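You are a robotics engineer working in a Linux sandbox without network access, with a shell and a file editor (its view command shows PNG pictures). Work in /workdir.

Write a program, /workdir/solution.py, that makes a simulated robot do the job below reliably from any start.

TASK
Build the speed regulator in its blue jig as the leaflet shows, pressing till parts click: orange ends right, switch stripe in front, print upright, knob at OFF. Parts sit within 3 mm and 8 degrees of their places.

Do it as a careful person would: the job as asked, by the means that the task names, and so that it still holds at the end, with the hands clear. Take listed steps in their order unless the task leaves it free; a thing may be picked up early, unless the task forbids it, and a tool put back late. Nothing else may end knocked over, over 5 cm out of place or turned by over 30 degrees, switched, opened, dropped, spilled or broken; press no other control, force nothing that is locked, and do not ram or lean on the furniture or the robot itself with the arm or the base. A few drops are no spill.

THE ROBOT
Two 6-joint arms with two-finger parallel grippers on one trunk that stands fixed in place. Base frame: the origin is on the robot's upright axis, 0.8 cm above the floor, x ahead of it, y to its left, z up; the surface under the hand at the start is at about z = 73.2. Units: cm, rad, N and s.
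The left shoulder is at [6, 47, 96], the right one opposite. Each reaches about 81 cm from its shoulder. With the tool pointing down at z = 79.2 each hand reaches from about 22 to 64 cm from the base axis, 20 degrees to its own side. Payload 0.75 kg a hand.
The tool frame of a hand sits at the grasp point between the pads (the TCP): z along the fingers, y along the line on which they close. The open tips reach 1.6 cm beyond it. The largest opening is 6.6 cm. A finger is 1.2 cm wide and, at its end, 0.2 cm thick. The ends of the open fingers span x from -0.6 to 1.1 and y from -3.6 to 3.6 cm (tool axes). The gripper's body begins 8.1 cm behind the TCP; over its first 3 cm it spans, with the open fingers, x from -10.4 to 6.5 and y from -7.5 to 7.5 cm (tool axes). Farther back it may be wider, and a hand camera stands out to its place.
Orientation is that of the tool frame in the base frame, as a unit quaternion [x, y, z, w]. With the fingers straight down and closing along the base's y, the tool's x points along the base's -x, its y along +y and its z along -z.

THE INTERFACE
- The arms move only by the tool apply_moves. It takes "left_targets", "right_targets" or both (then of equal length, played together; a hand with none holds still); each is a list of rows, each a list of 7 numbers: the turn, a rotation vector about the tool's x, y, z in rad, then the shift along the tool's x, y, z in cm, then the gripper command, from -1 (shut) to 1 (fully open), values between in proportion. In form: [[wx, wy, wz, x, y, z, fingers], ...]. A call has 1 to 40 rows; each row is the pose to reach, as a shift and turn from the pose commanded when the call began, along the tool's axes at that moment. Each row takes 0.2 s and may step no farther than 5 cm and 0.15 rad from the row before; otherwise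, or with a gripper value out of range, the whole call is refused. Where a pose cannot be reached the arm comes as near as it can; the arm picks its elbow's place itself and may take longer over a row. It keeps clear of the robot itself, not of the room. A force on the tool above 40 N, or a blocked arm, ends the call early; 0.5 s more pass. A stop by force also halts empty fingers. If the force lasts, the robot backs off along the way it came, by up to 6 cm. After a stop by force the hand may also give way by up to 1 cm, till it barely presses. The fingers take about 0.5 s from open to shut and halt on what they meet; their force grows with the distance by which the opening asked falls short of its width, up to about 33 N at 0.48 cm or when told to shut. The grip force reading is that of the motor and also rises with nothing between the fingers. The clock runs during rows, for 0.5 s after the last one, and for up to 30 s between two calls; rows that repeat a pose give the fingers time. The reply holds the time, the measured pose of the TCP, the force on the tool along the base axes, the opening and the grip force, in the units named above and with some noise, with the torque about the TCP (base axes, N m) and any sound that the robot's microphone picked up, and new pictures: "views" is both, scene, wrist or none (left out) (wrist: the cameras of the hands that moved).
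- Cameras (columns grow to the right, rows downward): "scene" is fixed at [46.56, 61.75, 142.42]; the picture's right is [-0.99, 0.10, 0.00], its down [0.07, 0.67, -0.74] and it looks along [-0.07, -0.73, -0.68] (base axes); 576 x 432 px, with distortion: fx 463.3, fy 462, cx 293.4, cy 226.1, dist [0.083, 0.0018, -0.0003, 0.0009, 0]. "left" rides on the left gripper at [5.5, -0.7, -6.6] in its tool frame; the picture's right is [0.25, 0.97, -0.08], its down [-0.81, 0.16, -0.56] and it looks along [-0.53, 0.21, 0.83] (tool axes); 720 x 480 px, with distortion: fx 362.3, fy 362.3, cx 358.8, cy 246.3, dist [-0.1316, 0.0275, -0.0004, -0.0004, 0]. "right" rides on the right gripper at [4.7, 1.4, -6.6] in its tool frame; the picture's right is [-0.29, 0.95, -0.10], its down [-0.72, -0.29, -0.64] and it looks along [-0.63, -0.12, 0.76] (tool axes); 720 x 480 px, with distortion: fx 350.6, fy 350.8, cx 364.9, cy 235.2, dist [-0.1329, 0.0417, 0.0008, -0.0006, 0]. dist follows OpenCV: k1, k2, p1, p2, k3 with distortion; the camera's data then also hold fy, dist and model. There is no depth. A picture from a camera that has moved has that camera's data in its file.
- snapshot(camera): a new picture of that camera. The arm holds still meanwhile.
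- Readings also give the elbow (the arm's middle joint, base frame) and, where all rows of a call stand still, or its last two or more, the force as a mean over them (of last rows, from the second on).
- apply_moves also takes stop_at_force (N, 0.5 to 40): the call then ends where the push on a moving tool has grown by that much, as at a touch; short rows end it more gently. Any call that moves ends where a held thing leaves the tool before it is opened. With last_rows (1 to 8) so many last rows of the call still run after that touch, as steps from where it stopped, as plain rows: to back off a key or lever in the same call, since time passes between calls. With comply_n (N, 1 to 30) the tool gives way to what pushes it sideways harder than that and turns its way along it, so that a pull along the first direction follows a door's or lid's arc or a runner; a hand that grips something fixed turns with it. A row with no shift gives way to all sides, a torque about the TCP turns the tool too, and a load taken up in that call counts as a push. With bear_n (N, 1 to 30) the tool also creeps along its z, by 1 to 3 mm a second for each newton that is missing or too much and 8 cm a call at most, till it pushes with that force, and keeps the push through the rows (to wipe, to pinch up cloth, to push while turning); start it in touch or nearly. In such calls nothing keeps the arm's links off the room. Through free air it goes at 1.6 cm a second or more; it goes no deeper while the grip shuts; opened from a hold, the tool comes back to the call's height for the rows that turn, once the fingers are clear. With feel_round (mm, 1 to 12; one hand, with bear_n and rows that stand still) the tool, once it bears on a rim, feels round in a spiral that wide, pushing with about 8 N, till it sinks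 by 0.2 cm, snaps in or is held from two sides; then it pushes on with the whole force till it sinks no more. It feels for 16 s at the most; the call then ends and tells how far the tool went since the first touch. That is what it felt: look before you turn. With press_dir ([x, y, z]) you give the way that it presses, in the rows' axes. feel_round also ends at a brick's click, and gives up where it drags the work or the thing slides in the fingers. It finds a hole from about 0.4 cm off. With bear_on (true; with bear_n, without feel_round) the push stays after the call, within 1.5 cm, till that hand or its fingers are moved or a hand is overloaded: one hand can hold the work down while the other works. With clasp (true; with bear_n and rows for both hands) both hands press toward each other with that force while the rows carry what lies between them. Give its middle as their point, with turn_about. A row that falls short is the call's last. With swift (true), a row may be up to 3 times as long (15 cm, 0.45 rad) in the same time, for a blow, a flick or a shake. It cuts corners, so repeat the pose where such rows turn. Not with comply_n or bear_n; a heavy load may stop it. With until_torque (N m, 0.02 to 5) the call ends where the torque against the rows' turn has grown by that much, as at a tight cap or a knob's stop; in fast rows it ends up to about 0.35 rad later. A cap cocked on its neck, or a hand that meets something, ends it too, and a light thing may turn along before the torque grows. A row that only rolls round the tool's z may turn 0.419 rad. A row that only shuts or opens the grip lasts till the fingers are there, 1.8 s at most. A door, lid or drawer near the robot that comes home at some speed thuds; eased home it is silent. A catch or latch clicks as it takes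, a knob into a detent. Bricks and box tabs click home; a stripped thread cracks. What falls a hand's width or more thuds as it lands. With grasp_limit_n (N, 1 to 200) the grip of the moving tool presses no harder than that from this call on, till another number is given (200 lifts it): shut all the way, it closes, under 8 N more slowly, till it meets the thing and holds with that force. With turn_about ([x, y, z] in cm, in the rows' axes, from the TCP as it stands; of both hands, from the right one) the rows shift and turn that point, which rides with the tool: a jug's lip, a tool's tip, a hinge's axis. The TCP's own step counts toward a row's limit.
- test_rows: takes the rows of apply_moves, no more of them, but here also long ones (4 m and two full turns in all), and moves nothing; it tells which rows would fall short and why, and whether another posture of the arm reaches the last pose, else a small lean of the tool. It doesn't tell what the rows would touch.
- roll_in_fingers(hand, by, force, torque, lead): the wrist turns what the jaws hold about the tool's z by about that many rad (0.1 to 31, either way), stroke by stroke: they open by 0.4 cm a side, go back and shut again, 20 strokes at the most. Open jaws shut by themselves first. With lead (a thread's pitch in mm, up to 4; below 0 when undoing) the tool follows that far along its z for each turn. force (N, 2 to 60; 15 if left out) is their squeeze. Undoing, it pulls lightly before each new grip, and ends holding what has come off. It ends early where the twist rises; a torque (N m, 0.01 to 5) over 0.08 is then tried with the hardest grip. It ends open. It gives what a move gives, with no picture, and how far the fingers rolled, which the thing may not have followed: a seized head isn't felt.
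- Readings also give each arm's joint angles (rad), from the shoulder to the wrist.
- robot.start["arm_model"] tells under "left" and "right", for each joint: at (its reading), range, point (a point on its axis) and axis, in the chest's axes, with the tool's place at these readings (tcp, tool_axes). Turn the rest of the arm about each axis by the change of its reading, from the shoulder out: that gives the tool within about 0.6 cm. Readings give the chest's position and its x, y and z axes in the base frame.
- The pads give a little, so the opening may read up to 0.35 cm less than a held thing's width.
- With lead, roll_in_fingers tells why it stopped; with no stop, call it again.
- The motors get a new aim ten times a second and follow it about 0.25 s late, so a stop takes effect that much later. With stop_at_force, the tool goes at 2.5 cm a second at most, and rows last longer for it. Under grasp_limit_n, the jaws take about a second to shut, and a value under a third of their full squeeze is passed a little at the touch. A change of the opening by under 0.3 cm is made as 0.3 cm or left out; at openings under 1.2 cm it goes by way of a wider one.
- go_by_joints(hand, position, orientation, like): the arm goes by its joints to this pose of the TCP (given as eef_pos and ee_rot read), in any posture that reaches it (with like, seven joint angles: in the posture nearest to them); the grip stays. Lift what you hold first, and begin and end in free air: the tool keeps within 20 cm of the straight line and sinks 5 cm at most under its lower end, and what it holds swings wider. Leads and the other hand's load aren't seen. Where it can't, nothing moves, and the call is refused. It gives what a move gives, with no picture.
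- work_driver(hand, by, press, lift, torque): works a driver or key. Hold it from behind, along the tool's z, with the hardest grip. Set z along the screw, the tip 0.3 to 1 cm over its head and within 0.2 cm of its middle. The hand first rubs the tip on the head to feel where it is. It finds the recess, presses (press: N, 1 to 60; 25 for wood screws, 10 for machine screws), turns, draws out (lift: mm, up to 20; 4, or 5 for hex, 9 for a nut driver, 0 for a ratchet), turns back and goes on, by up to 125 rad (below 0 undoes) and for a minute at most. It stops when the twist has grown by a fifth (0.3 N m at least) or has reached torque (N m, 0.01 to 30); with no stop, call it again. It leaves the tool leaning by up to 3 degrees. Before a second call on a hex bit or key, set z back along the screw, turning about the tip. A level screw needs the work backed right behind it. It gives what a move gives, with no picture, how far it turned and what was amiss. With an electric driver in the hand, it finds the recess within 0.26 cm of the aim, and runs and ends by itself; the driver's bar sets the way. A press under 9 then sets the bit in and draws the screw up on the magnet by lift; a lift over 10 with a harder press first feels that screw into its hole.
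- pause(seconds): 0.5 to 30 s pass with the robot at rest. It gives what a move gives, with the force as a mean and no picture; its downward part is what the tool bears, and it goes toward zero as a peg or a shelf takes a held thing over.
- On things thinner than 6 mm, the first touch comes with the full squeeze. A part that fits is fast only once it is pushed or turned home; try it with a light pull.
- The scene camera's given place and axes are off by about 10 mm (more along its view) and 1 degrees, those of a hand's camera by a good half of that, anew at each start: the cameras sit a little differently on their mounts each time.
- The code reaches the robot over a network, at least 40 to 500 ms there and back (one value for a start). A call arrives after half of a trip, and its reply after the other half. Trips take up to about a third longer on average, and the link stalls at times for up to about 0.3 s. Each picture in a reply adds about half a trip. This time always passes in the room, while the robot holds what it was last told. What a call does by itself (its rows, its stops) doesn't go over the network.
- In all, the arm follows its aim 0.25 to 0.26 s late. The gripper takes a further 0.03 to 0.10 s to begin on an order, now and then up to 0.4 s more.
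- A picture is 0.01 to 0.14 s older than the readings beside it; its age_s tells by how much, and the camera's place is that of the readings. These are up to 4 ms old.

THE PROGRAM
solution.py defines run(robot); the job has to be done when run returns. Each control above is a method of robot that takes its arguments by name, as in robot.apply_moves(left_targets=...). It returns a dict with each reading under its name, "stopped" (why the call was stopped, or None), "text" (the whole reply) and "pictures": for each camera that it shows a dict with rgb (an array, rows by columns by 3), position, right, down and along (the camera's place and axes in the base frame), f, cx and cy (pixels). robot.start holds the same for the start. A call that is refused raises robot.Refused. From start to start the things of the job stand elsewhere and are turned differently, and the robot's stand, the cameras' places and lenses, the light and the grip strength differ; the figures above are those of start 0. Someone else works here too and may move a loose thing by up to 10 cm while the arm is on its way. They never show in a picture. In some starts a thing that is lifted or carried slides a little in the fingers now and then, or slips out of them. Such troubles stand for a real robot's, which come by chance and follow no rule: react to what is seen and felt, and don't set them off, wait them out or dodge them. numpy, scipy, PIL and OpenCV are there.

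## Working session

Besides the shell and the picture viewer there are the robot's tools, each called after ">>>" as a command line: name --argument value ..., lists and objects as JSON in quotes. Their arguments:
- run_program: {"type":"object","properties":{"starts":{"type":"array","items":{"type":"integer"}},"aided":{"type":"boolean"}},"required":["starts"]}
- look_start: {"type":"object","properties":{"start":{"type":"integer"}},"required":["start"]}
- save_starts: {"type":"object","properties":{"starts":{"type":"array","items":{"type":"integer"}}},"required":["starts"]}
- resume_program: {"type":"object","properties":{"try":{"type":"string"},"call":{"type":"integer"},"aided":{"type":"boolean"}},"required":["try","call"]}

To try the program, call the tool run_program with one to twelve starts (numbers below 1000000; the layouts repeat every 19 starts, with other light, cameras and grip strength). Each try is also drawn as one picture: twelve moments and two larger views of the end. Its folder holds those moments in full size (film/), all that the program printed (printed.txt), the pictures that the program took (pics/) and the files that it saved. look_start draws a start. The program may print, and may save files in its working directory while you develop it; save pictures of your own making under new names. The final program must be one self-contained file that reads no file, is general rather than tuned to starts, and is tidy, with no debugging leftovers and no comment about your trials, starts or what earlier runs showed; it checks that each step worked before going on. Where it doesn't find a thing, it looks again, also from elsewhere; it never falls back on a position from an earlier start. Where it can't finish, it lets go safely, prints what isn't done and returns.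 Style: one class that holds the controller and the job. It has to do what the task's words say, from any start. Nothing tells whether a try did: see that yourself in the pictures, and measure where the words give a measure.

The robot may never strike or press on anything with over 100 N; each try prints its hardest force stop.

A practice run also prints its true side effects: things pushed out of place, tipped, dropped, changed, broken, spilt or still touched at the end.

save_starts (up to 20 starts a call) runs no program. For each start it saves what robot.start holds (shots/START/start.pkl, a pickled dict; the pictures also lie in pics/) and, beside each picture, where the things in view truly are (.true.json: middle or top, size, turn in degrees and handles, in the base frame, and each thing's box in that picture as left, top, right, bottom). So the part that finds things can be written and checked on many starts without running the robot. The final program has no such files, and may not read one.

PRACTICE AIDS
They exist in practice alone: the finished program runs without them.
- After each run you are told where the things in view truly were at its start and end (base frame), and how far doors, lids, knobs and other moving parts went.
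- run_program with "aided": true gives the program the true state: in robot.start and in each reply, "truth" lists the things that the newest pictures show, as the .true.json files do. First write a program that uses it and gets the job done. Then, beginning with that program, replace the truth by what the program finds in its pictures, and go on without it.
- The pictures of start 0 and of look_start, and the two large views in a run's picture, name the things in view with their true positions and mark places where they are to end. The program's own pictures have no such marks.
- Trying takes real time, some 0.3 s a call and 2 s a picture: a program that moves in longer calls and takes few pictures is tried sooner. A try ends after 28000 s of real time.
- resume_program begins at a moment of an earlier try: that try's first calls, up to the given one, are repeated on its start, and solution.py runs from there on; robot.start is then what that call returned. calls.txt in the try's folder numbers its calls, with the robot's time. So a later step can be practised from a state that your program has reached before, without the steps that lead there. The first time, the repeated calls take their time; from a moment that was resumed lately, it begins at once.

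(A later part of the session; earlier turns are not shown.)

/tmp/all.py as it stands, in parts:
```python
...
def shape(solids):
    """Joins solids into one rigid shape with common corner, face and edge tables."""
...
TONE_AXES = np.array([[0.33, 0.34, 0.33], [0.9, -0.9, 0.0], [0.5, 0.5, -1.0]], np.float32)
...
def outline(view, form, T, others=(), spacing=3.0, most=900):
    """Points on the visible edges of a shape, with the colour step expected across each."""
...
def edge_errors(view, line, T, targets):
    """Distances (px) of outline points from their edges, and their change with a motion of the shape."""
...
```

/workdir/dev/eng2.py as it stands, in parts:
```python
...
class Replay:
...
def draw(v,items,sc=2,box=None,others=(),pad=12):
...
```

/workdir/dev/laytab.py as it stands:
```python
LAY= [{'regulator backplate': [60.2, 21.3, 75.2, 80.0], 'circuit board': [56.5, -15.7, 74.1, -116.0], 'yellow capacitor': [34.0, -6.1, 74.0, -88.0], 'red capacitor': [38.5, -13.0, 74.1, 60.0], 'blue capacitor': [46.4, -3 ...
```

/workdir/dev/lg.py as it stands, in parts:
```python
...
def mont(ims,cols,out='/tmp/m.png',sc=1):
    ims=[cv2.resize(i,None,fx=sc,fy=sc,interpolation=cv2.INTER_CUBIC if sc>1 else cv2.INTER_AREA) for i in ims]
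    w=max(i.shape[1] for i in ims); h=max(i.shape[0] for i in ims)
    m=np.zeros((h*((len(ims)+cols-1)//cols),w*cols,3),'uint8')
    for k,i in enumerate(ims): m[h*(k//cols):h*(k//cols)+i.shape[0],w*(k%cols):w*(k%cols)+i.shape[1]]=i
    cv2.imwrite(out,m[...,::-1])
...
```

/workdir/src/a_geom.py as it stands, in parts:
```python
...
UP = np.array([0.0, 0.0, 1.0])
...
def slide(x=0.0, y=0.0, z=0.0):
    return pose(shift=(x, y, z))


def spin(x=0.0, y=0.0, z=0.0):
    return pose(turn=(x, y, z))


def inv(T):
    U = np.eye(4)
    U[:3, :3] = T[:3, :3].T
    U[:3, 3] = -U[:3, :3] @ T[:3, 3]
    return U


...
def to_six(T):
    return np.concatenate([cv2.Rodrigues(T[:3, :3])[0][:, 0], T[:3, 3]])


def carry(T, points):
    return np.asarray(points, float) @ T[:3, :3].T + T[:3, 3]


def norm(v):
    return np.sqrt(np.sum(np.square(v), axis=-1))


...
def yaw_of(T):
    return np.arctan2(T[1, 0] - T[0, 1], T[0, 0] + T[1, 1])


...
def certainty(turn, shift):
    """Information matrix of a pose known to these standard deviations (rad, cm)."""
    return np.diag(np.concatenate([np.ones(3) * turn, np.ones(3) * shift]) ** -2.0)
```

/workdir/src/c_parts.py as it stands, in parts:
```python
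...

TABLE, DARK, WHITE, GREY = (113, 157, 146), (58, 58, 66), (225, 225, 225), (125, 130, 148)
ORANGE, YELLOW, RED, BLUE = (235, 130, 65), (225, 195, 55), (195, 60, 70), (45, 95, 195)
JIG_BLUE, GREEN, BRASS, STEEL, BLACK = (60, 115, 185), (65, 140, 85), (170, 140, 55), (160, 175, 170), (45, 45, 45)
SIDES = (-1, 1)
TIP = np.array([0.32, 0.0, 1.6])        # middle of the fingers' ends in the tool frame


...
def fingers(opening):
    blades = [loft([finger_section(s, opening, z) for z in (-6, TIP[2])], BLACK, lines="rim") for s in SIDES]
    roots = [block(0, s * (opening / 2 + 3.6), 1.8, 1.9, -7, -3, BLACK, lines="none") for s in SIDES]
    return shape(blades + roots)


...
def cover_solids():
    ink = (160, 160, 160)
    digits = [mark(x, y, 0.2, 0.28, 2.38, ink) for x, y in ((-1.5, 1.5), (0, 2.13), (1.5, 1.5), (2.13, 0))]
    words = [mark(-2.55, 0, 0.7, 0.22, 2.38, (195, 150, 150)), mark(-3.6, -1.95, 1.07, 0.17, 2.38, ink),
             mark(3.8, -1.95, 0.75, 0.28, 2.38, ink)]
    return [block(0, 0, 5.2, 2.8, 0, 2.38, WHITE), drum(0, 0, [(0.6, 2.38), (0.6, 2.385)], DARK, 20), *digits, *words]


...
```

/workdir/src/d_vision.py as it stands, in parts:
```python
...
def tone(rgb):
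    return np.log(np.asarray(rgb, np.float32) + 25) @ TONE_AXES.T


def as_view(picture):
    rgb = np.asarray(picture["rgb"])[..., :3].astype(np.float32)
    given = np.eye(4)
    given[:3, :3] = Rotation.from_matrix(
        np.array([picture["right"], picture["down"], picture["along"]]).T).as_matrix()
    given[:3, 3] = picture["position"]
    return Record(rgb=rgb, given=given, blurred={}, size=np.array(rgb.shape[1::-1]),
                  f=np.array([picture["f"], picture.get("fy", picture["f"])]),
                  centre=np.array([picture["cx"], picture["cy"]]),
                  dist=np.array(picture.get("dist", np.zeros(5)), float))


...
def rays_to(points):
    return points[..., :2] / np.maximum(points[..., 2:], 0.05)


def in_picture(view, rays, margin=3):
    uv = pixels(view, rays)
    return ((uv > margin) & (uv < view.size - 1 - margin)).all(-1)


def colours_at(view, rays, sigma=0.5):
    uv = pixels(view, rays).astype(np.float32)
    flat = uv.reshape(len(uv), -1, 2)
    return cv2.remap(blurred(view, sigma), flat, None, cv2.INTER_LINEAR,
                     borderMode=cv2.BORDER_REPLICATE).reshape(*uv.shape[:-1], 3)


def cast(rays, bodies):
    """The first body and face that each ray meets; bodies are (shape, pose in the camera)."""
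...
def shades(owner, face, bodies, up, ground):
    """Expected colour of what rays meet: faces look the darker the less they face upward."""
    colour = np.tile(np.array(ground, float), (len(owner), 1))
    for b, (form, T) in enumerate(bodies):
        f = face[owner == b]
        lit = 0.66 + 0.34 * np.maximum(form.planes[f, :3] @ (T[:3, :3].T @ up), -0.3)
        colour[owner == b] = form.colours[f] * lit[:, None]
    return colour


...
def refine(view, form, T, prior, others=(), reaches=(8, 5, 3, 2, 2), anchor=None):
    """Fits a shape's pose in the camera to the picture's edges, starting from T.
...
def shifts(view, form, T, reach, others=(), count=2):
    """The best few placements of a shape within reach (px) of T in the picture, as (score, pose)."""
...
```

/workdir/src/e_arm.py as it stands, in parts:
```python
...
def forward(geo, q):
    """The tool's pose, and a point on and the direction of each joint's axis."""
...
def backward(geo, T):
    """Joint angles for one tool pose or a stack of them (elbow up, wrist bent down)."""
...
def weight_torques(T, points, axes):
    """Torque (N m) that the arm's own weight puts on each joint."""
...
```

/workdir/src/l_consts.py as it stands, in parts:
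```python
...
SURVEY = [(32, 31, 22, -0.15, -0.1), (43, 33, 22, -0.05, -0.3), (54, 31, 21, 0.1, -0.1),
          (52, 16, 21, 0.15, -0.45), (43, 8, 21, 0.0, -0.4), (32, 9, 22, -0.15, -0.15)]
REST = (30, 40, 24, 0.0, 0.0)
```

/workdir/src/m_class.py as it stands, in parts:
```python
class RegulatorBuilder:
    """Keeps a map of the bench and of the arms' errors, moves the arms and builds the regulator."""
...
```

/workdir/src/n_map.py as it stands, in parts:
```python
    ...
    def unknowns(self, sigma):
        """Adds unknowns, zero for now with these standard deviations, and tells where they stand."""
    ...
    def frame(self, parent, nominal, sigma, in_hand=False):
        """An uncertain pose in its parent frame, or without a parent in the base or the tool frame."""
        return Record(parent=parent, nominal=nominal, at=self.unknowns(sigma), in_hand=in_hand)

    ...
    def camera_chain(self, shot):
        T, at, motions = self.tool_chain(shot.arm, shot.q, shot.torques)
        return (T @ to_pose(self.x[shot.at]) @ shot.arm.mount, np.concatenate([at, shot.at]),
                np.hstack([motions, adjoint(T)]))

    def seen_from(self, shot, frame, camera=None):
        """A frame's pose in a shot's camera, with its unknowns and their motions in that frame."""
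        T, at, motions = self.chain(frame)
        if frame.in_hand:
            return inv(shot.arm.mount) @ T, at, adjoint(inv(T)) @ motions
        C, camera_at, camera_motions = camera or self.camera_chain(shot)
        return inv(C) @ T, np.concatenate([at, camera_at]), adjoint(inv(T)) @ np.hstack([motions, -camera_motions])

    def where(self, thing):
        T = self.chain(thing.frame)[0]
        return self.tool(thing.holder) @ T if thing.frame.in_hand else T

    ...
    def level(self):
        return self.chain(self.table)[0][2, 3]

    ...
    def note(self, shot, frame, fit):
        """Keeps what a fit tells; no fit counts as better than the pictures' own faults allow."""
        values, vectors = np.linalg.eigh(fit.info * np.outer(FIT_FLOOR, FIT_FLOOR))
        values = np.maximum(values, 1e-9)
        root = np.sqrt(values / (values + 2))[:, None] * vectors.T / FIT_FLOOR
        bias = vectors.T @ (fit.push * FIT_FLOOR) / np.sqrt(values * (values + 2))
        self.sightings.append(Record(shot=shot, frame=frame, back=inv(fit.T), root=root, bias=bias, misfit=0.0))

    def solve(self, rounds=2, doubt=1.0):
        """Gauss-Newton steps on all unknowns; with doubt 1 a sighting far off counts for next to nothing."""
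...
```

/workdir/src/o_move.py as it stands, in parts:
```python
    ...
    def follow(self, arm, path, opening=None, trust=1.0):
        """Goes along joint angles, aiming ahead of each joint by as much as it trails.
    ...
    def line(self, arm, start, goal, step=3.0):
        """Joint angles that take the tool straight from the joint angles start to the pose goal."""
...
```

```bash
cd /workdir && cat > src/f_find.py <<'EOF'
# ---------------------------------------------------------------- finding things in a picture
# Here a view also holds camera (its pose in the base frame) and hand (the bodies that ride in front of it).

BENCH = np.stack(np.meshgrid(np.arange(22, 84, 0.3), np.arange(-56, 56, 0.3), [0.0]), -1)[:, :, 0]


def backdrop(view, rays, blur, known):
    """For a grid of rays: the tone against the table's, its square beyond what known things explain,
    and whether the hand leaves them free."""
    seen = tone(colours_at(view, rays, blur)) - view.ground
    bodies = [*view.hand, *known]
    inside = in_picture(view, rays) & (norm(rays) < 1.7)
    owner, face = cast(rays[inside], bodies)
    rest, free = seen.copy(), inside.copy()
    rest[inside] -= tone(shades(owner, face, bodies, view.up, TABLE)) - tone(TABLE)
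    free[inside] = (owner < 0) | (owner >= len(view.hand))
    return seen, np.square(rest).sum(-1), cv2.erode(np.float32(free), np.ones((3, 3)))


def stencil(view, form, T, rays, others=()):
    """How a shape should look along a grid of rays: its tones, where it is, and a rim round that."""
    bodies = [(form, T), *others]
    owner, face = cast(rays.reshape(-1, 2), bodies)
    own = np.float32(owner == 0).reshape(rays.shape[:2])
    tones = (tone(shades(owner, face, bodies, view.up, TABLE)) - tone(TABLE)).reshape(*own.shape, 3)
    return tones * own[..., None], own, cv2.dilate(own, np.ones((7, 7))) - own


def blur_for(pixels_apart):
    return 0.5 if pixels_apart < 1.6 else 1.0 if pixels_apart < 3.2 else 2.0


def spots(view, thing, level, known, count):
    """The likeliest places of a thing on the bench: its colours there and not round about."""
    points = BENCH + (0, 0, level + 1)
    seen, rest, free = backdrop(view, rays_to(carry(inv(view.camera), points)), 1.0, known)
    colours = np.unique(thing.form.colours, axis=0) if thing.name == "board" else thing.form.colours[:1]
    off = np.min([np.square(seen - tone(0.9 * c) + tone(TABLE)).sum(-1) for c in colours], 0)
    alike = np.maximum((rest - off) / (rest + off + 0.01), 0) * free

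    def mean(size):
        return cv2.blur(alike, (int(size / 0.6) * 2 + 1,) * 2)

    width = np.sqrt(thing.size[0] * thing.size[1])
    score = mean(0.9 * width) - 0.9 * mean(2.5 * width + 1)
    peaks = np.flatnonzero((score == cv2.dilate(score, np.ones((int(width / 0.3) * 2 + 5,) * 2))) & (score > 0.05))
    return points.reshape(-1, 3)[peaks[np.argsort(-score.ravel()[peaks])[:count]]]


def resting(form, face, heading, place):
    """The pose of a shape that lies on that face, turned to heading, with its middle over place."""
    T = spin(z=heading) @ face
    corners = carry(T, form.corners)
    middle = carry(T, form.solids[0].corners.mean(0))
    return slide(*(place - (middle[0], middle[1], corners[:, 2].min()))) @ T


def placements(view, thing, spot, poses, known):
    """Slides each of the poses (base frame) about over the spot; the best of each as (score, pose)."""
    pitch = max(thing.radius, 0.8 * thing.height) / 15
    ticks = np.arange(-31, 32) * pitch
    points = spot + np.stack(np.meshgrid(ticks, ticks, [0.0]), -1)[:, :, 0]
    eye = inv(view.camera)
    rays = rays_to(carry(eye, points))
    seen, rest, free = backdrop(view, rays, blur_for(pitch * view.f[0] / norm(carry(eye, spot))), known)
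    layers = np.dstack([seen * free[..., None], (rest - np.square(seen).sum(-1)) * free])
    found = []
    for W in poses:
        tones, own, rim = stencil(view, thing.form, eye @ W, rays[8:-8, 8:-8])
        gain = (cv2.matchTemplate(layers, np.dstack([2 * tones, own]), cv2.TM_CCORR)
                - cv2.matchTemplate(free, np.square(tones).sum(-1), cv2.TM_CCORR))
        score = gain / (cv2.matchTemplate(rest * free, own + rim, cv2.TM_CCORR) + 0.1 * np.square(tones).sum() + 1e-3)
        i, j = np.unravel_index(score.argmax(), score.shape)
        found.append((score[i, j], slide((j - 8) * pitch, (i - 8) * pitch) @ W))
    return found


def rays_over(view, form, T, count):
    """A grid of rays that covers a shape, and the blur that suits it."""
    seen = rays_to(carry(T, form.corners))
    low, high = np.clip(seen.min(0), -1.4, 1.3), np.clip(seen.max(0), -1.3, 1.4)
    pitch = np.sqrt(np.prod(high - low)) / count
    ticks = [np.arange(a - 3 * pitch, b + 3 * pitch, pitch) for a, b in zip(low, high)]
    return np.stack(np.meshgrid(*ticks), -1), blur_for(pitch * view.f[0])


def agreement(view, form, T, known):
    """The share of what is unexplained in and round a shape's outline that the shape explains,
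    and the share of the shape that is in sight."""
    rays, blur = rays_over(view, form, T, 30)
    seen, rest, free = backdrop(view, rays, blur, known)
    whole = stencil(view, form, T, rays)[1].sum()
    tones, own, rim = stencil(view, form, T, rays, known)
    gain = ((rest - np.square(seen - tones).sum(-1)) * own * free).sum()
    return gain / ((rest * (own + rim) * free).sum() + 1e-3), (own * free).sum() / max(whole, 1)


def best_turn(view, form, T, turns, known=()):
    """Of turns that leave the outline the same, the one whose markings match, and by how much it wins."""
    rays, blur = rays_over(view, form, T, 60)
    seen, _, free = backdrop(view, rays, blur, ())
    drawn = [stencil(view, form, T @ turn, rays, known) for turn in turns]
    inside = (cv2.erode(np.min([own for _, own, _ in drawn], 0), np.ones((3, 3))) * free) > 0
    if inside.sum() < 50:
        return turns[0], 0.0
    looks = np.array([cv2.GaussianBlur(tones, (0, 0), 0.7)[inside] for tones, _, _ in drawn])
    errors = seen[inside] - looks
    errors = np.square(errors - np.median(errors, axis=(0, 1))).sum((1, 2))
    best = errors.argmin()
    apart = np.square(looks - looks[best]).sum((1, 2))
    rivals = apart >= 0.6 * apart.max()
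    return turns[best], ((errors - errors[best]) / (apart + 0.5))[rivals].min()


def search(view, thing, level, known, faces=(np.eye(4),), count=2):
    """Fits of a thing at its likeliest places in a picture, the best first."""
    eye, others, fits = inv(view.camera), [*view.hand, *known], []
    for spot in spots(view, thing, level, known, count):
        found = []
        for face in faces:
            span = 2 * np.pi / thing.turns if thing.small and face[2, 2] > 0.9 else 2 * np.pi
            rises = (0, RACK) if thing.name in ("backplate", "board") else (0,)
            poses = [resting(thing.form, face, heading, spot + (0, 0, rise - 1))
                     for heading in np.arange(0, span - 0.01, np.pi / (8 if thing.small else 12)) for rise in rises]
            found += sorted(placements(view, thing, spot, poses, known), key=lambda f: -f[0])[:2]
        for score, W in found:
            if score > max(0.15, 0.75 * max(s for s, _ in found)):
                reaches = (5, 3, 2, 2) if thing.small else (14, 8, 8, 5, 3, 2)
                fit = refine(view, thing.form, eye @ W, level_certainty(W, 0.05, 0.4, 2, 0.7), others, reaches)
                fit.agreement, fit.shown = agreement(view, thing.form, fit.T, known)
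                fit.merit = fit.score * max(fit.agreement, 0) * min(2 * fit.shown, 1)
                fit.view, fit.W = view, view.camera @ fit.T
                fits.append(fit)
    return sorted(fits, key=lambda fit: -fit.merit)


def level_certainty(W, tilt, heading, place, height):
    """Information matrix, in its own frame, of a pose W that is known thus along the base's axes."""
    A = np.kron(np.eye(2), W[:3, :3])
    return A.T @ certainty(np.array([tilt, tilt, heading]), np.array([place, place, height])) @ A


def find_fingers(view, opening, mount):
    """The fingers' pose in their hand's camera, which sits near mount."""
    form, told = fingers(opening), inv(mount)
    starts = sorted((s for z in np.arange(-1.5, 1.6, 0.3) for s in shifts(view, form, slide(z=z) @ told, 60, count=1)),
                    key=lambda s: -s[0])
    return max((refine(view, form, T, certainty(0.006, 0.4), reaches=(14, 8, 5, 3, 2), anchor=told)
                for _, T in starts[:2]), key=lambda fit: fit.score)


EOF
python3 - <<'EOF'
s=open('/workdir/src/d_vision.py').read()
s=s.replace("""    return Record(rgb=rgb, given=given, blurred={},""","""    tones, ground = tone(cv2.blur(rgb, (4, 4))[::8, ::8]).reshape(-1, 3), tone(TABLE)
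    for reach in ((0.5, 0.16, 0.25), (0.3, 0.08, 0.1)):
        ground = np.median(np.vstack([tones[(np.abs(tones - ground) < reach).all(1)], ground]), axis=0)
    return Record(rgb=rgb, given=given, ground=ground, blurred={},""")
open('/workdir/src/d_vision.py','w').write(s)
s=open('/workdir/src/c_parts.py').read()
s=s.replace("SIDES = (-1, 1)\n","SIDES = (-1, 1)\nRACK = 1.2                              # height of the rack that a flat part may lie on\n")
open('/workdir/src/c_parts.py','w').write(s)
EOF
cat > src/p_see.py <<'EOF'
    # ------------------------------------------------------------ seeing

    def picture(self, arm):
        view = as_view(self.robot.snapshot(camera=arm.name)["pictures"][arm.name])
        q = backward(arm.geo, view.given @ inv(arm.told_mount))
        view.shot = Record(arm=arm, q=q, torques=weight_torques(*forward(arm.geo, q)),
                           at=self.unknowns([0.0015] * 3 + [0.025] * 3))
        view.fingers = fingers(arm.width)
        return self.refresh(view)

    def refresh(self, view):
        """Brings a view's camera up to date with the map."""
        view.camera = self.camera_chain(view.shot)[0]
        view.up = view.camera[2, :3]
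        view.hand = [(view.fingers, inv(view.shot.arm.mount))]
        return view

EOF
cd dev && cat > det.py <<'EOF'
from eng2 import *
exec(open('laytab.py').read())
import multiprocessing as mp
def st(b,arm,x,y,h,lean,head):
    s=np.sign(arm.geo.shoulder[1]); return slide(x,s*y,b.level()+h)@spin(z=s*head)@spin(y=np.pi-lean)
def tpose(L,name):
    return next(v for k,v in L.items() if name in k)
def one(n):
    r=Replay('015_start%d'%n); b=RegulatorBuilder(r); V=[]; L=LAY[n%19]; out=[]; t0=time.time()
    for arm in b.arms[::-1]: b.follow(arm,b.line(arm,arm.q,st(b,arm,*REST)))
    for arm in b.arms:
        v=[]
        for p in SURVEY: b.follow(arm,b.line(arm,arm.q,st(b,arm,*p))); v.append(b.picture(arm))
        b.follow(arm,b.line(arm,arm.q,st(b,arm,*REST)))
        F=[find_fingers(x,arm.width,arm.told_mount) for x in v[::2]]; f=max(F,key=lambda f:f.score)
        out.append(('F',[round(x.score,2) for x in F],np.abs([to_six(inv(f.T)@x.T) for x in F]).max(0)))
        arm.mount=inv(f.T); V+=[b.refresh(x) for x in v]
    t1=time.time()
    for th in b.things.values():
        t=tpose(L,th.name)
        for k,v in enumerate(V):
            F=search(v,th,b.level(),[]); good=[f for f in F if norm(f.W[:2,3]-t[:2])<4.5]; bad=[f for f in F if norm(f.W[:2,3]-t[:2])>=4.5]
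            for g,G in((1,good),(0,bad)):
                if G: f=G[0]; out.append((th.name,n,k,g,f.merit,f.score,f.agreement,f.shown,(np.degrees(yaw_of(f.W))-t[3]+180)%360-180))
    print(n,round(t1-t0),round(time.time()-t1),*[o[1:] for o in out[:2]],flush=True)
    return out[2:]
if __name__=='__main__':
    R=sum(mp.Pool(2).map(one,[95,96,97,98,99,100,102,103,107,109,110,111]),[]); pickle.dump(R,open('/tmp/det.pkl','wb'))
    for name in dict.fromkeys(r[0] for r in R):
        print(name)
        for g in(1,0): print('  ',g,' '.join('/'.join('%d'%(100*m) for m in sorted([r[4] for r in R if r[0]==name and r[1]==n and r[3]==g]+[0,0])[::-1][:2]) for n in dict.fromkeys(r[1] for r in R)))
EOF
export OMP_NUM_THREADS=1 OPENBLAS_NUM_THREADS=1; time python3 det.py
```

```text
97 1 18 ([0.97, 0.94, 0.96], array([0.   , 0.   , 0.   , 0.002, 0.001, 0.003])) ([0.94, 0.95, 0.94], array([0.   , 0.001, 0.   , 0.001, 0.   , 0.001]))
95 1 18 ([0.99, 0.97, 0.82], array([0.001, 0.   , 0.001, 0.002, 0.002, 0.006])) ([0.95, 0.95, 0.96], array([0.   , 0.   , 0.   , 0.001, 0.002, 0.004]))
98 2 18 ([0.98, 0.94, 0.98], array([0.001, 0.001, 0.   , 0.002, 0.001, 0.004])) ([0.91, 0.96, 0.99], array([0.   , 0.   , 0.   , 0.001, 0.   , 0.001]))
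96 2 17 ([0.99, 0.93, 0.99], array([0.   , 0.   , 0.   , 0.001, 0.001, 0.001])) ([0.85, 0.86, 0.83], array([0.   , 0.   , 0.   , 0.   , 0.001, 0.   ]))
102 1 14 ([0.91, 0.95, 0.99], array([0.   , 0.   , 0.001, 0.002, 0.002, 0.001])) ([0.98, 0.95, 0.93], array([0.   , 0.001, 0.   , 0.001, 0.001, 0.003]))
99 2 17 ([0.95, 0.91, 0.92], array([0.   , 0.002, 0.001, 0.004, 0.001, 0.005])) ([0.93, 0.9, 0.95], array([0.   , 0.001, 0.   , 0.001, 0.001, 0.002]))
103 1 16 ([0.92, 0.77, 0.92], array([0.001, 0.   , 0.001, 0.001, 0.001, 0.002])) ([0.97, 0.94, 0.98], array([0.001, 0.001, 0.   , 0.   , 0.002, 0.001]))
100 1 15 ([0.99, 0.86, 0.96], array([0.   , 0.   , 0.   , 0.   , 0.001, 0.001])) ([0.96, 0.99, 0.94], array([0.   , 0.   , 0.   , 0.   , 0.001, 0.001]))
107 2 15 ([0.96, 0.91, 0.94], array([0.   , 0.001, 0.   , 0.001, 0.001, 0.002])) ([0.99, 0.92, 0.94], array([0.   , 0.001, 0.   , 0.001, 0.   , 0.001]))
110 1 17 ([0.99, 0.95, 0.96], array([0.   , 0.   , 0.   , 0.   , 0.001, 0.001])) ([0.98, 0.97, 0.98], array([0.   , 0.   , 0.   , 0.001, 0.   , 0.003]))
109 1 16 ([0.95, 0.92, 0.95], array([0.   , 0.   , 0.   , 0.001, 0.001, 0.001])) ([0.99, 0.97, 0.94], array([0.   , 0.   , 0.   , 0.001, 0.001, 0.004]))
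111 1 18 ([0.93, 0.88, 0.93], array([0.001, 0.001, 0.001, 0.002, 0.001, 0.003])) ([0.98, 0.95, 0.97], array([0.   , 0.   , 0.   , 0.001, 0.001, 0.001]))
jig
   1 24/22 53/40 37/30 44/44 32/0 41/28 29/0 56/55 0/0 0/0 50/46 28/0
   0 0/0 0/0 0/0 0/0 2/0 4/2 0/0 54/49 0/0 26/0 7/0 0/0
backplate
   1 62/60 74/63 69/54 75/67 77/69 61/59 60/57 61/61 56/53 67/58 78/77 82/78
   0 0/0 1/0 0/0 5/0 0/0 10/0 0/0 48/0 2/0 9/5 16/10 9/5
yellow capacitor
   1 71/68 74/71 63/48 75/75 56/55 74/74 79/0 76/76 78/76 77/77 42/0 75/74
   0 50/48 27/24 39/38 29/22 41/37 39/36 48/37 31/27 36/30 37/34 26/22 27/27
red capacitor
   1 72/72 78/72 71/51 73/65 72/72 83/72 61/46 83/59 77/71 77/75 64/60 82/75
   0 23/20 17/14 25/25 30/23 31/30 42/32 13/11 22/15 26/24 18/17 31/24 25/22
blue capacitor
   1 65/37 75/71 67/52 68/67 70/69 56/55 64/58 69/54 53/47 69/58 65/54 72/59
   0 5/1 5/5 10/7 18/17 0/0 7/4 0/0 8/5 0/0 0/0 21/17 3/0
switch
   1 28/0 29/22 0/0 38/34 32/20 41/41 12/0 0/0 30/0 29/22 25/0 44/0
   0 7/7 19/7 17/10 8/7 2/0 0/0 13/10 18/16 15/12 8/8 7/7 7/7
cover
   1 72/66 72/72 67/56 54/33 71/69 79/76 68/63 78/61 63/60 71/68 69/63 72/70
   0 25/19 37/18 9/8 15/13 20/18 26/21 18/16 15/11 35/27 13/8 4/2 31/16
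knob
   1 54/44 55/44 54/50 50/50 52/46 56/41 39/34 45/43 50/36 50/39 51/44 50/46
   0 18/16 14/12 17/7 13/8 24/14 16/15 14/13 18/16 15/15 33/28 17/16 17/14
board
   1 0/0 0/0 0/0 0/0 0/0 0/0 0/0 25/0 0/0 47/0 20/17 34/30
   0 0/0 0/0 0/0 1/0 0/0 0/0 2/0 0/0 1/0 1/1 0/0 0/0
real	1m51.812s
user	3m29.762s
sys	0m0.902s
```

```bash
cd /workdir && cat >> src/p_see.py <<'EOF'
    def bodies(self, view, but):
        """The known things that may show in a view, as (shape, pose in its camera)."""
        shown = []
        for thing in self.things.values():
            if thing is not but and thing.frame and not (thing.frame.in_hand and thing.holder is not view.shot.arm):
                T = self.seen_from(view.shot, thing.frame)[0]
                if T[2, 3] > 1 and (np.abs(T[:2, 3]) - 2 * thing.radius < 0.6 * T[2, 3] * view.size / view.f).all():
                    shown.append((thing.form, T))
        return shown

    def track(self, view, thing):
        """Measures a thing where the map expects it: True if it is there, False if not, None if hidden."""
        T, at, motions = self.seen_from(self.refresh(view).shot, thing.frame)
        if T[2, 3] < 3:
            return None
        known = self.bodies(view, thing)
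        others = [*view.hand, *known]
        line = outline(view, thing.form, T, others, most=150)
        if len(line.points) * line.spacing < (50 if thing.small else 150):
            return None
        spread = 4 * motions @ self.covariance[np.ix_(at, at)] @ motions.T + np.linalg.inv(certainty(0.01, 0.06))
        sway = edge_errors(view, line, T, 0)[1]
        reach = min(1.5 * np.sqrt(np.einsum("ni,ij,nj->n", sway, spread, sway).max()), 70)
        starts = [T] + ([S for _, S in shifts(view, thing.form, T, reach, others)] if reach > 6 else [])
        reaches = (14, 8, 5, 3, 2) if reach > 20 and not thing.small else (5, 3, 2, 2)
        fit = max((refine(view, thing.form, S, np.linalg.inv(spread), others, reaches, T) for S in starts),
                  key=lambda fit: fit.score * np.sqrt(fit.length))
        fit.agreement, fit.shown = agreement(view, thing.form, fit.T, known)
        thing.fit = fit
        if fit.score > 0.35 and fit.score * fit.agreement > 0.15 and fit.shown > 0.25:
            self.note(view.shot, thing.frame, fit)
            if reach > 8:
                self.solve(2, 0.5)
            return True
        return False if fit.shown > 0.5 and fit.agreement < 0.3 else None

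    def lay(self, thing, W):
        """Enters a thing in the map as lying near the pose W."""
        thing.state = "loose"
        if thing is self.jig:
            thing.frame = self.frame(self.table, slide(*W[:2, 3]) @ spin(z=yaw_of(W)), (0, 0, 1, 10, 10, 0))
        else:
            thing.frame = self.frame(None, W, (0.15,) * 3 + (3,) * 3)

    def find(self, thing, views):
        fits = [fit for view in views
                for fit in search(self.refresh(view), thing, self.level(), self.bodies(view, thing))]
        best = max(fits, key=lambda fit: fit.merit, default=None)
        if not best or best.merit < 0.2:
            return False
        self.lay(thing, best.W)
        self.note(best.view.shot, thing.frame, best)
        self.solve(3, 0.5)
        for view in sorted(views, key=lambda v: norm(to_six(inv(best.view.camera) @ v.camera)[3:])):
            if view is not best.view:
                self.track(view, thing)
        self.solve()
        return True

EOF
cd dev && cat > col.py <<'EOF'
from det import *
def views(n):
    r=Replay('015_start%d'%n); b=RegulatorBuilder(r); V=[]
    for arm in b.arms[::-1]: b.follow(arm,b.line(arm,arm.q,st(b,arm,*REST)))
    for arm in b.arms:
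        v=[]
        for p in SURVEY: b.follow(arm,b.line(arm,arm.q,st(b,arm,*p))); v.append(b.picture(arm))
        b.follow(arm,b.line(arm,arm.q,st(b,arm,*REST)))
        f=max([find_fingers(x,arm.width,arm.told_mount) for x in v[::2]],key=lambda f:f.score)
        arm.mount=inv(f.T); V+=[b.refresh(x) for x in v]
    return r,b,V
def one(n):
    r,b,V=views(n); L=LAY[n%19]; o=[]; C=[]
    for name in ('cover','backplate','jig','red capacitor','blue capacitor','knob','board','yellow capacitor','switch'):
        th=b.things[name]; t=tpose(L,name)
        if name in('jig','board','switch','yellow capacitor'):
            z=t[2]-th.height/2-(tpose(L,'cover')[2]-1.2)+b.where(b.things['cover'])[2,3]
            b.lay(th,slide(t[0],t[1],z)@spin(z=np.radians(t[3]))); b.covariance[th.frame.at,th.frame.at]=np.minimum(b.covariance[th.frame.at,th.frame.at],[.003]*3+[.5]*3)
            for v in V: b.track(v,th)
            b.solve()
        else: b.find(th,V)
    b.solve(3)
    for th in b.things.values():
        W=b.where(th); t=tpose(L,th.name); S=[s for s in b.sightings if s.frame is th.frame]
        o.append('%s%d:%.1f,%.1f,%.1f/%.0f'%(th.name[:2],len(S),*(W[:2,3]-t[:2]),W[2,3]-b.level(),max([s.misfit for s in S]+[0])))
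        for s in S:
            v=next(v for v in V if v.shot is s.shot); T=inv(s.back); rays,bl=rays_over(v,th.form,T,60); seen,_,free=backdrop(v,rays,.5,())
            ow,fa=cast(rays.reshape(-1,2),[(th.form,T)]); ok=(ow==0)&(free.ravel()>0); up=th.form.planes[fa,2]>.5
            for c in np.unique(th.form.colours,axis=0):
                for u in(1,0):
                    m=ok&(up==u)&(th.form.colours[fa]==c).all(1); m=cv2.erode(np.uint8(m.reshape(free.shape)),np.ones((2,2))).ravel()>0
                    if m.sum()>4: C.append((th.name[:4],tuple(int(x) for x in c),u,np.median(seen.reshape(-1,3)[m],0)))
    print(n,*o,flush=True)
    return C
if __name__=='__main__':
    R=sum(mp.Pool(2).map(one,[95,96,97,98,99,100,102,103,107,109,110,111]),[])
    for k in dict.fromkeys(r[:2] for r in R):
        o=[]
        for u in(1,0):
            a=np.array([r[3] for r in R if r[:3]==(*k,u)])
            if len(a)>3: o+=[(np.exp(np.linalg.solve(TONE_AXES,np.median(a,0)+tone(TABLE)))-25).astype(int),a.std(0).round(2)]
        print(*k,*o)
EOF
time python3 col.py | sed 's/  */ /g'
```

```text
97 ji5:0.9,1.7,0.0/1 ba3:-0.3,0.4,1.2/2 bo7:0.3,0.4,0.0/6 ye4:0.3,0.2,-0.0/4 re5:0.1,0.3,-0.0/4 bl5:0.4,0.5,-0.1/2 sw5:0.4,0.4,-0.1/4 co2:-0.2,0.1,0.0/1 kn6:0.5,0.6,-0.1/15
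95 ji7:-1.3,1.4,0.0/2 ba6:0.0,0.0,1.2/2 bo6:-0.0,-0.0,-0.0/7 ye4:-0.1,-0.1,0.0/2 re5:-0.0,-0.1,-0.0/4 bl2:-0.0,0.0,-0.1/1 sw5:0.0,-0.0,-0.1/5 co6:-0.1,-0.0,0.1/1 kn1:0.0,-1.4,-1.3/0
98 ji5:-0.8,0.7,0.0/1 ba3:-0.6,0.0,0.0/4 bo4:-0.6,-0.1,1.1/17 ye5:-0.5,-0.1,-0.0/2 re4:-0.5,-0.1,-0.1/10 bl4:-0.6,0.0,0.0/1 sw3:-0.6,0.0,-0.1/12 co4:-0.5,-0.0,-0.1/3 kn6:-0.7,-0.0,-0.2/15
96 ji5:-1.1,-0.6,0.0/2 ba4:-0.4,0.3,0.0/1 bo2:-0.4,0.3,1.3/0 ye5:-0.3,0.3,-0.0/1 re4:-0.3,0.3,-0.0/2 bl4:-0.4,0.2,-0.0/4 sw4:-0.3,0.2,-0.1/2 co6:-0.4,0.3,-0.0/0 kn4:-0.3,0.2,-0.0/19
102 ji2:-0.1,1.9,0.0/1 ba7:-0.1,-0.1,1.0/2 bo3:-0.1,-0.2,0.0/2 ye1:-0.3,-0.3,-0.3/0 re2:-0.4,-0.3,-0.2/1 bl2:-0.0,-0.5,-0.5/0 sw2:-0.5,-0.1,0.1/7 co5:-0.5,-0.4,-0.0/1 kn2:-0.1,-0.6,-0.6/5
99 ji5:-0.3,-1.9,0.0/1 ba5:0.7,-0.2,0.0/2 bo4:0.8,-0.3,1.3/3 ye3:0.7,-0.2,-0.0/1 re5:0.6,-0.4,-0.0/3 bl3:0.6,-0.2,-0.1/2 sw5:0.5,-0.3,-0.1/2 co6:0.6,-0.3,0.0/2 kn5:0.6,-0.3,-0.0/49
103 ji6:2.2,3.8,0.0/2 ba8:0.0,0.7,1.2/4 bo1:-0.1,0.5,0.0/0 ye3:0.1,0.3,0.1/1 re3:0.4,0.5,0.0/2 bl2:0.6,0.4,-0.0/1 sw2:0.3,0.3,0.0/2 co6:0.3,0.5,0.0/1 kn3:0.2,0.4,0.0/35
100 ji7:-0.7,-0.3,-0.0/1 ba4:0.2,0.1,1.2/3 bo3:0.2,0.1,0.0/4 ye6:0.1,0.2,0.0/2 re5:0.2,0.2,-0.0/4 bl4:0.2,0.1,-0.0/1 sw6:0.2,0.1,-0.1/2 co7:0.2,0.2,-0.0/0 kn4:0.1,0.2,0.0/27
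107 ji0:0.0,0.0,0.0/0 ba8:0.4,-0.0,0.4/1 bo4:0.4,-0.2,-0.9/6 ye4:0.3,-0.2,-1.0/2 re3:0.3,-0.3,-1.0/2 bl3:0.4,-0.2,-1.0/1 sw3:0.3,-0.3,-1.0/3 co4:0.3,-0.0,-0.7/1 kn4:0.6,-0.4,-1.1/41
110 ji6:-1.9,1.8,-0.0/1 ba6:-0.5,-0.6,-0.0/1 bo6:-0.0,-0.6,1.3/2 ye2:-0.2,-0.2,0.0/1 re3:-0.4,-0.3,-0.1/1 bl5:-0.5,-0.5,-0.0/1 sw3:-0.5,-0.4,-0.1/3 co3:-0.1,-0.4,0.1/1 kn4:-0.5,-0.3,-0.1/41
109 ji3:3.2,3.1,0.0/2 ba5:0.4,-0.1,1.2/5 bo6:0.4,-0.1,0.0/4 ye5:0.4,-0.2,-0.1/2 re5:0.4,-0.2,-0.1/5 bl4:0.4,-0.1,-0.1/6 sw5:0.3,-0.2,-0.1/2 co7:0.3,-0.1,-0.0/1 kn3:0.3,-0.2,-0.1/49
111 ji4:-0.2,0.1,-0.0/1 ba3:0.2,0.8,-0.0/0 bo8:-0.4,1.1,1.0/4 ye5:-0.1,0.7,-0.0/3 re3:0.4,0.6,-0.0/3 bl5:0.3,0.9,-0.1/2 sw2:0.3,0.5,-0.1/2 co5:-0.3,0.8,0.0/3 kn4:-0.1,0.5,-0.1/36
jig (60, 115, 185) [ 81 128 178] [0.1 0.07 0.07] [ 39 70 100] [0.16 0.07 0.07]
jig (160, 175, 170) [189 201 208] [0.22 0.06 0.08]
jig (225, 225, 225) [213 213 219] [0.11 0.06 0.07] [122 123 130] [0.19 0.07 0.08]
jig (235, 130, 65) [223 123 66] [0.13 0.09 0.21]
back (58, 58, 66) [65 69 72] [0.09 0.06 0.07] [35 39 38] [0.16 0.06 0.07]
back (235, 130, 65) [188 121 68] [0.1 0.1 0.14] [173 93 34] [0.24 0.09 0.18]
back (225, 225, 225) [133 128 133] [0.19 0.05 0.08]
boar (45, 95, 195) [32 59 94] [0.14 0.07 0.07]
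boar (65, 140, 85) [ 68 112 82] [0.11 0.06 0.08] [46 87 63] [0.14 0.11 0.1 ]
boar (160, 175, 170) [206 190 171] [0.2 0.08 0.09]
boar (195, 60, 70) [103 47 39] [0.12 0.12 0.1 ]
boar (225, 195, 55) [134 126 47] [0.13 0.06 0.18]
boar (225, 225, 225) [142 148 130] [0.15 0.06 0.07]
boar (235, 130, 65) [207 127 72] [0.1 0.09 0.15] [131 70 24] [0.14 0.09 0.17]
boar (58, 58, 66) [46 83 64] [0.12 0.06 0.05]
yell (170, 150, 50) [208 181 70] [0.12 0.07 0.18]
yell (225, 195, 55) [219 196 75] [0.12 0.07 0.17] [123 111 32] [0.14 0.08 0.25]
red (195, 60, 70) [188 86 91] [0.13 0.12 0.09] [108 46 43] [0.15 0.18 0.1 ]
red (210, 115, 120) [201 125 126] [0.12 0.09 0.08]
blue (45, 95, 195) [ 70 111 181] [0.1 0.07 0.09] [ 30 62 103] [0.12 0.07 0.1 ]
blue (100, 135, 210) [112 142 196] [0.11 0.06 0.08]
swit (125, 130, 148) [128 139 143] [0.08 0.05 0.06] [79 89 87] [0.13 0.07 0.06]
swit (160, 175, 170) [195 210 205] [0.21 0.05 0.06] [ 92 112 99] [0.11 0.09 0.08]
swit (170, 140, 55) [150 137 79] [0.19 0.06 0.12] [89 80 43] [0.11 0.06 0.13]
swit (225, 225, 225) [199 205 203] [0.09 0.05 0.06]
cove (58, 58, 66) [30 34 36] [0.43 0.08 0.09]
cove (160, 160, 160) [205 207 200] [0.13 0.05 0.07]
cove (195, 150, 150) [211 196 188] [0.12 0.06 0.08]
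cove (225, 225, 225) [248 249 235] [0.11 0.05 0.08] [156 161 147] [0.15 0.06 0.07]
knob (58, 58, 66) [68 72 76] [0.12 0.07 0.07] [29 36 37] [0.12 0.08 0.07]
knob (225, 225, 225) [67 72 77] [0.12 0.08 0.07]
real	1m35.834s
user	3m6.911s
sys	0m1.048s
```

```bash
cd /workdir && python3 - <<'EOF'
s=open('src/c_parts.py').read()
a=s.index('TABLE, DARK'); b=s.index('SIDES')
s=s[:a]+"""TABLE, DARK, WHITE, GREY = (113, 157, 146), (66, 70, 74), (212, 213, 215), (128, 139, 146)
ORANGE, YELLOW, RED, BLUE = (215, 125, 68), (219, 196, 72), (188, 84, 88), (66, 110, 181)
JIG_BLUE, GREEN, BRASS, STEEL = (80, 127, 178), (68, 116, 82), (152, 137, 76), (172, 190, 182)
IVORY, BLACK = (248, 249, 238), (45, 45, 45)
"""+s[b:]
s=s.replace("ink = (160, 160, 160)","ink = (190, 190, 185)").replace("(195, 150, 150)","(212, 185, 180)").replace("0, 2.38, WHITE)","0, 2.38, IVORY)")
s=s.replace("(170, 150, 50)","(185, 165, 62)").replace("(210, 115, 120)","(203, 128, 130)").replace("(100, 135, 210)","(112, 142, 196)")
open('src/c_parts.py','w').write(s)
s=open('src/d_vision.py').read()
s=s.replace("""        lit = 0.66 + 0.34 * np.maximum(form.planes[f, :3] @ (T[:3, :3].T @ up), -0.3)
        colour[owner == b] = form.colours[f] * lit[:, None]
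""","""        aside = 1 - np.maximum(form.planes[f, :3] @ (T[:3, :3].T @ up), -0.2)
        colour[owner == b] = form.colours[f] * (1 - aside[:, None] * (0.42, 0.39, 0.43))
""")
open('src/d_vision.py','w').write(s)
EOF
cd dev && cat > t.py <<'EOF'
from col import *
ims=[]
for n in (107,97,103):
    r,b,V=views(n); L=LAY[n%19]
    for name in('jig','board','switch'):
        th=b.things[name]; t=tpose(L,name); o=[]
        for k,v in enumerate(V):
            S=spots(v,th,b.level(),[],6); d=norm(S[:,:2]-t[:2]) if len(S) else [99]
            if min(d)<(8 if name=='jig' else 4):
                i=np.argmin(d); P=placements(v,th,S[i],[resting(th.form,np.eye(4),h,S[i]-UP) for h in np.arange(0,6.28,np.pi/12)],[]); sc,W=max(P,key=lambda p:p[0])
                F=search(v,th,b.level(),[],count=6); F=[f for f in F if norm(f.W[:2,3]-S[i][:2])<5]
                o.append('v%d #%d %.2f'%(k,i,sc)+(' (%.2f %.2f %.2f)'%(F[0].score,F[0].agreement,F[0].shown) if F else ''))
                if len(o)<3: ims.append(draw(v,[(th.form,F[0].T if F else inv(v.camera)@W)],220,others=v.hand,pad=25))
        print(n,name,*o,sep=' | ')
mont(ims,6)
EOF
python3 t.py
```

```text
107 | jig | v3 #0 0.36 (0.67 0.69 1.00) | v9 #5 0.25 (0.72 0.59 0.33) | v10 #2 0.10 (0.60 0.41 1.00) | v11 #0 0.13
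107 | board | v6 #0 0.53 (0.70 0.77 1.00) | v7 #2 0.56 (0.71 0.79 1.00) | v8 #4 0.47 (0.78 0.66 0.58) | v9 #4 0.26 (0.73 0.51 1.00)
107 | switch | v6 #1 0.50 (0.59 0.58 1.00) | v7 #3 0.46 (0.52 0.51 1.00) | v10 #1 0.63 (0.56 0.61 1.00)
97 | jig | v0 #1 0.48 (0.87 0.71 0.47) | v1 #3 0.22 (0.81 0.70 0.53) | v3 #0 0.40 (0.69 0.81 0.40) | v4 #0 0.59 (0.82 0.80 0.99) | v5 #0 0.42 (0.88 0.76 0.92) | v9 #0 0.49 (0.88 0.67 0.35)
97 | board | v3 #4 0.36 (0.66 0.63 0.86) | v4 #3 0.45 (0.63 0.69 1.00) | v5 #2 0.51 (0.64 0.61 1.00) | v9 #3 0.53 (0.66 0.76 0.74) | v10 #0 0.31 (0.59 0.70 1.00) | v11 #2 0.37 (0.61 0.66 1.00)
97 | switch | v9 #2 0.29 (0.54 0.46 1.00) | v11 #4 0.55 (0.67 0.66 1.00)
103 | jig | v3 #0 0.51 (0.68 0.81 0.82) | v4 #1 0.68 (0.68 0.79 0.48) | v6 #5 0.36 (0.92 0.75 0.09) | v8 #1 0.37 (0.85 0.78 0.08) | v9 #5 0.63 (0.77 0.83 0.73) | v10 #0 0.58 (0.78 0.81 0.99) | v11 #0 0.58 (0.82 0.78 1.00)
103 | board | v1 #4 0.54 (0.62 0.75 0.36) | v5 #3 0.26 (0.59 0.48 0.99)
103 | switch | v6 #5 0.34 (0.63 0.48 1.00)
```

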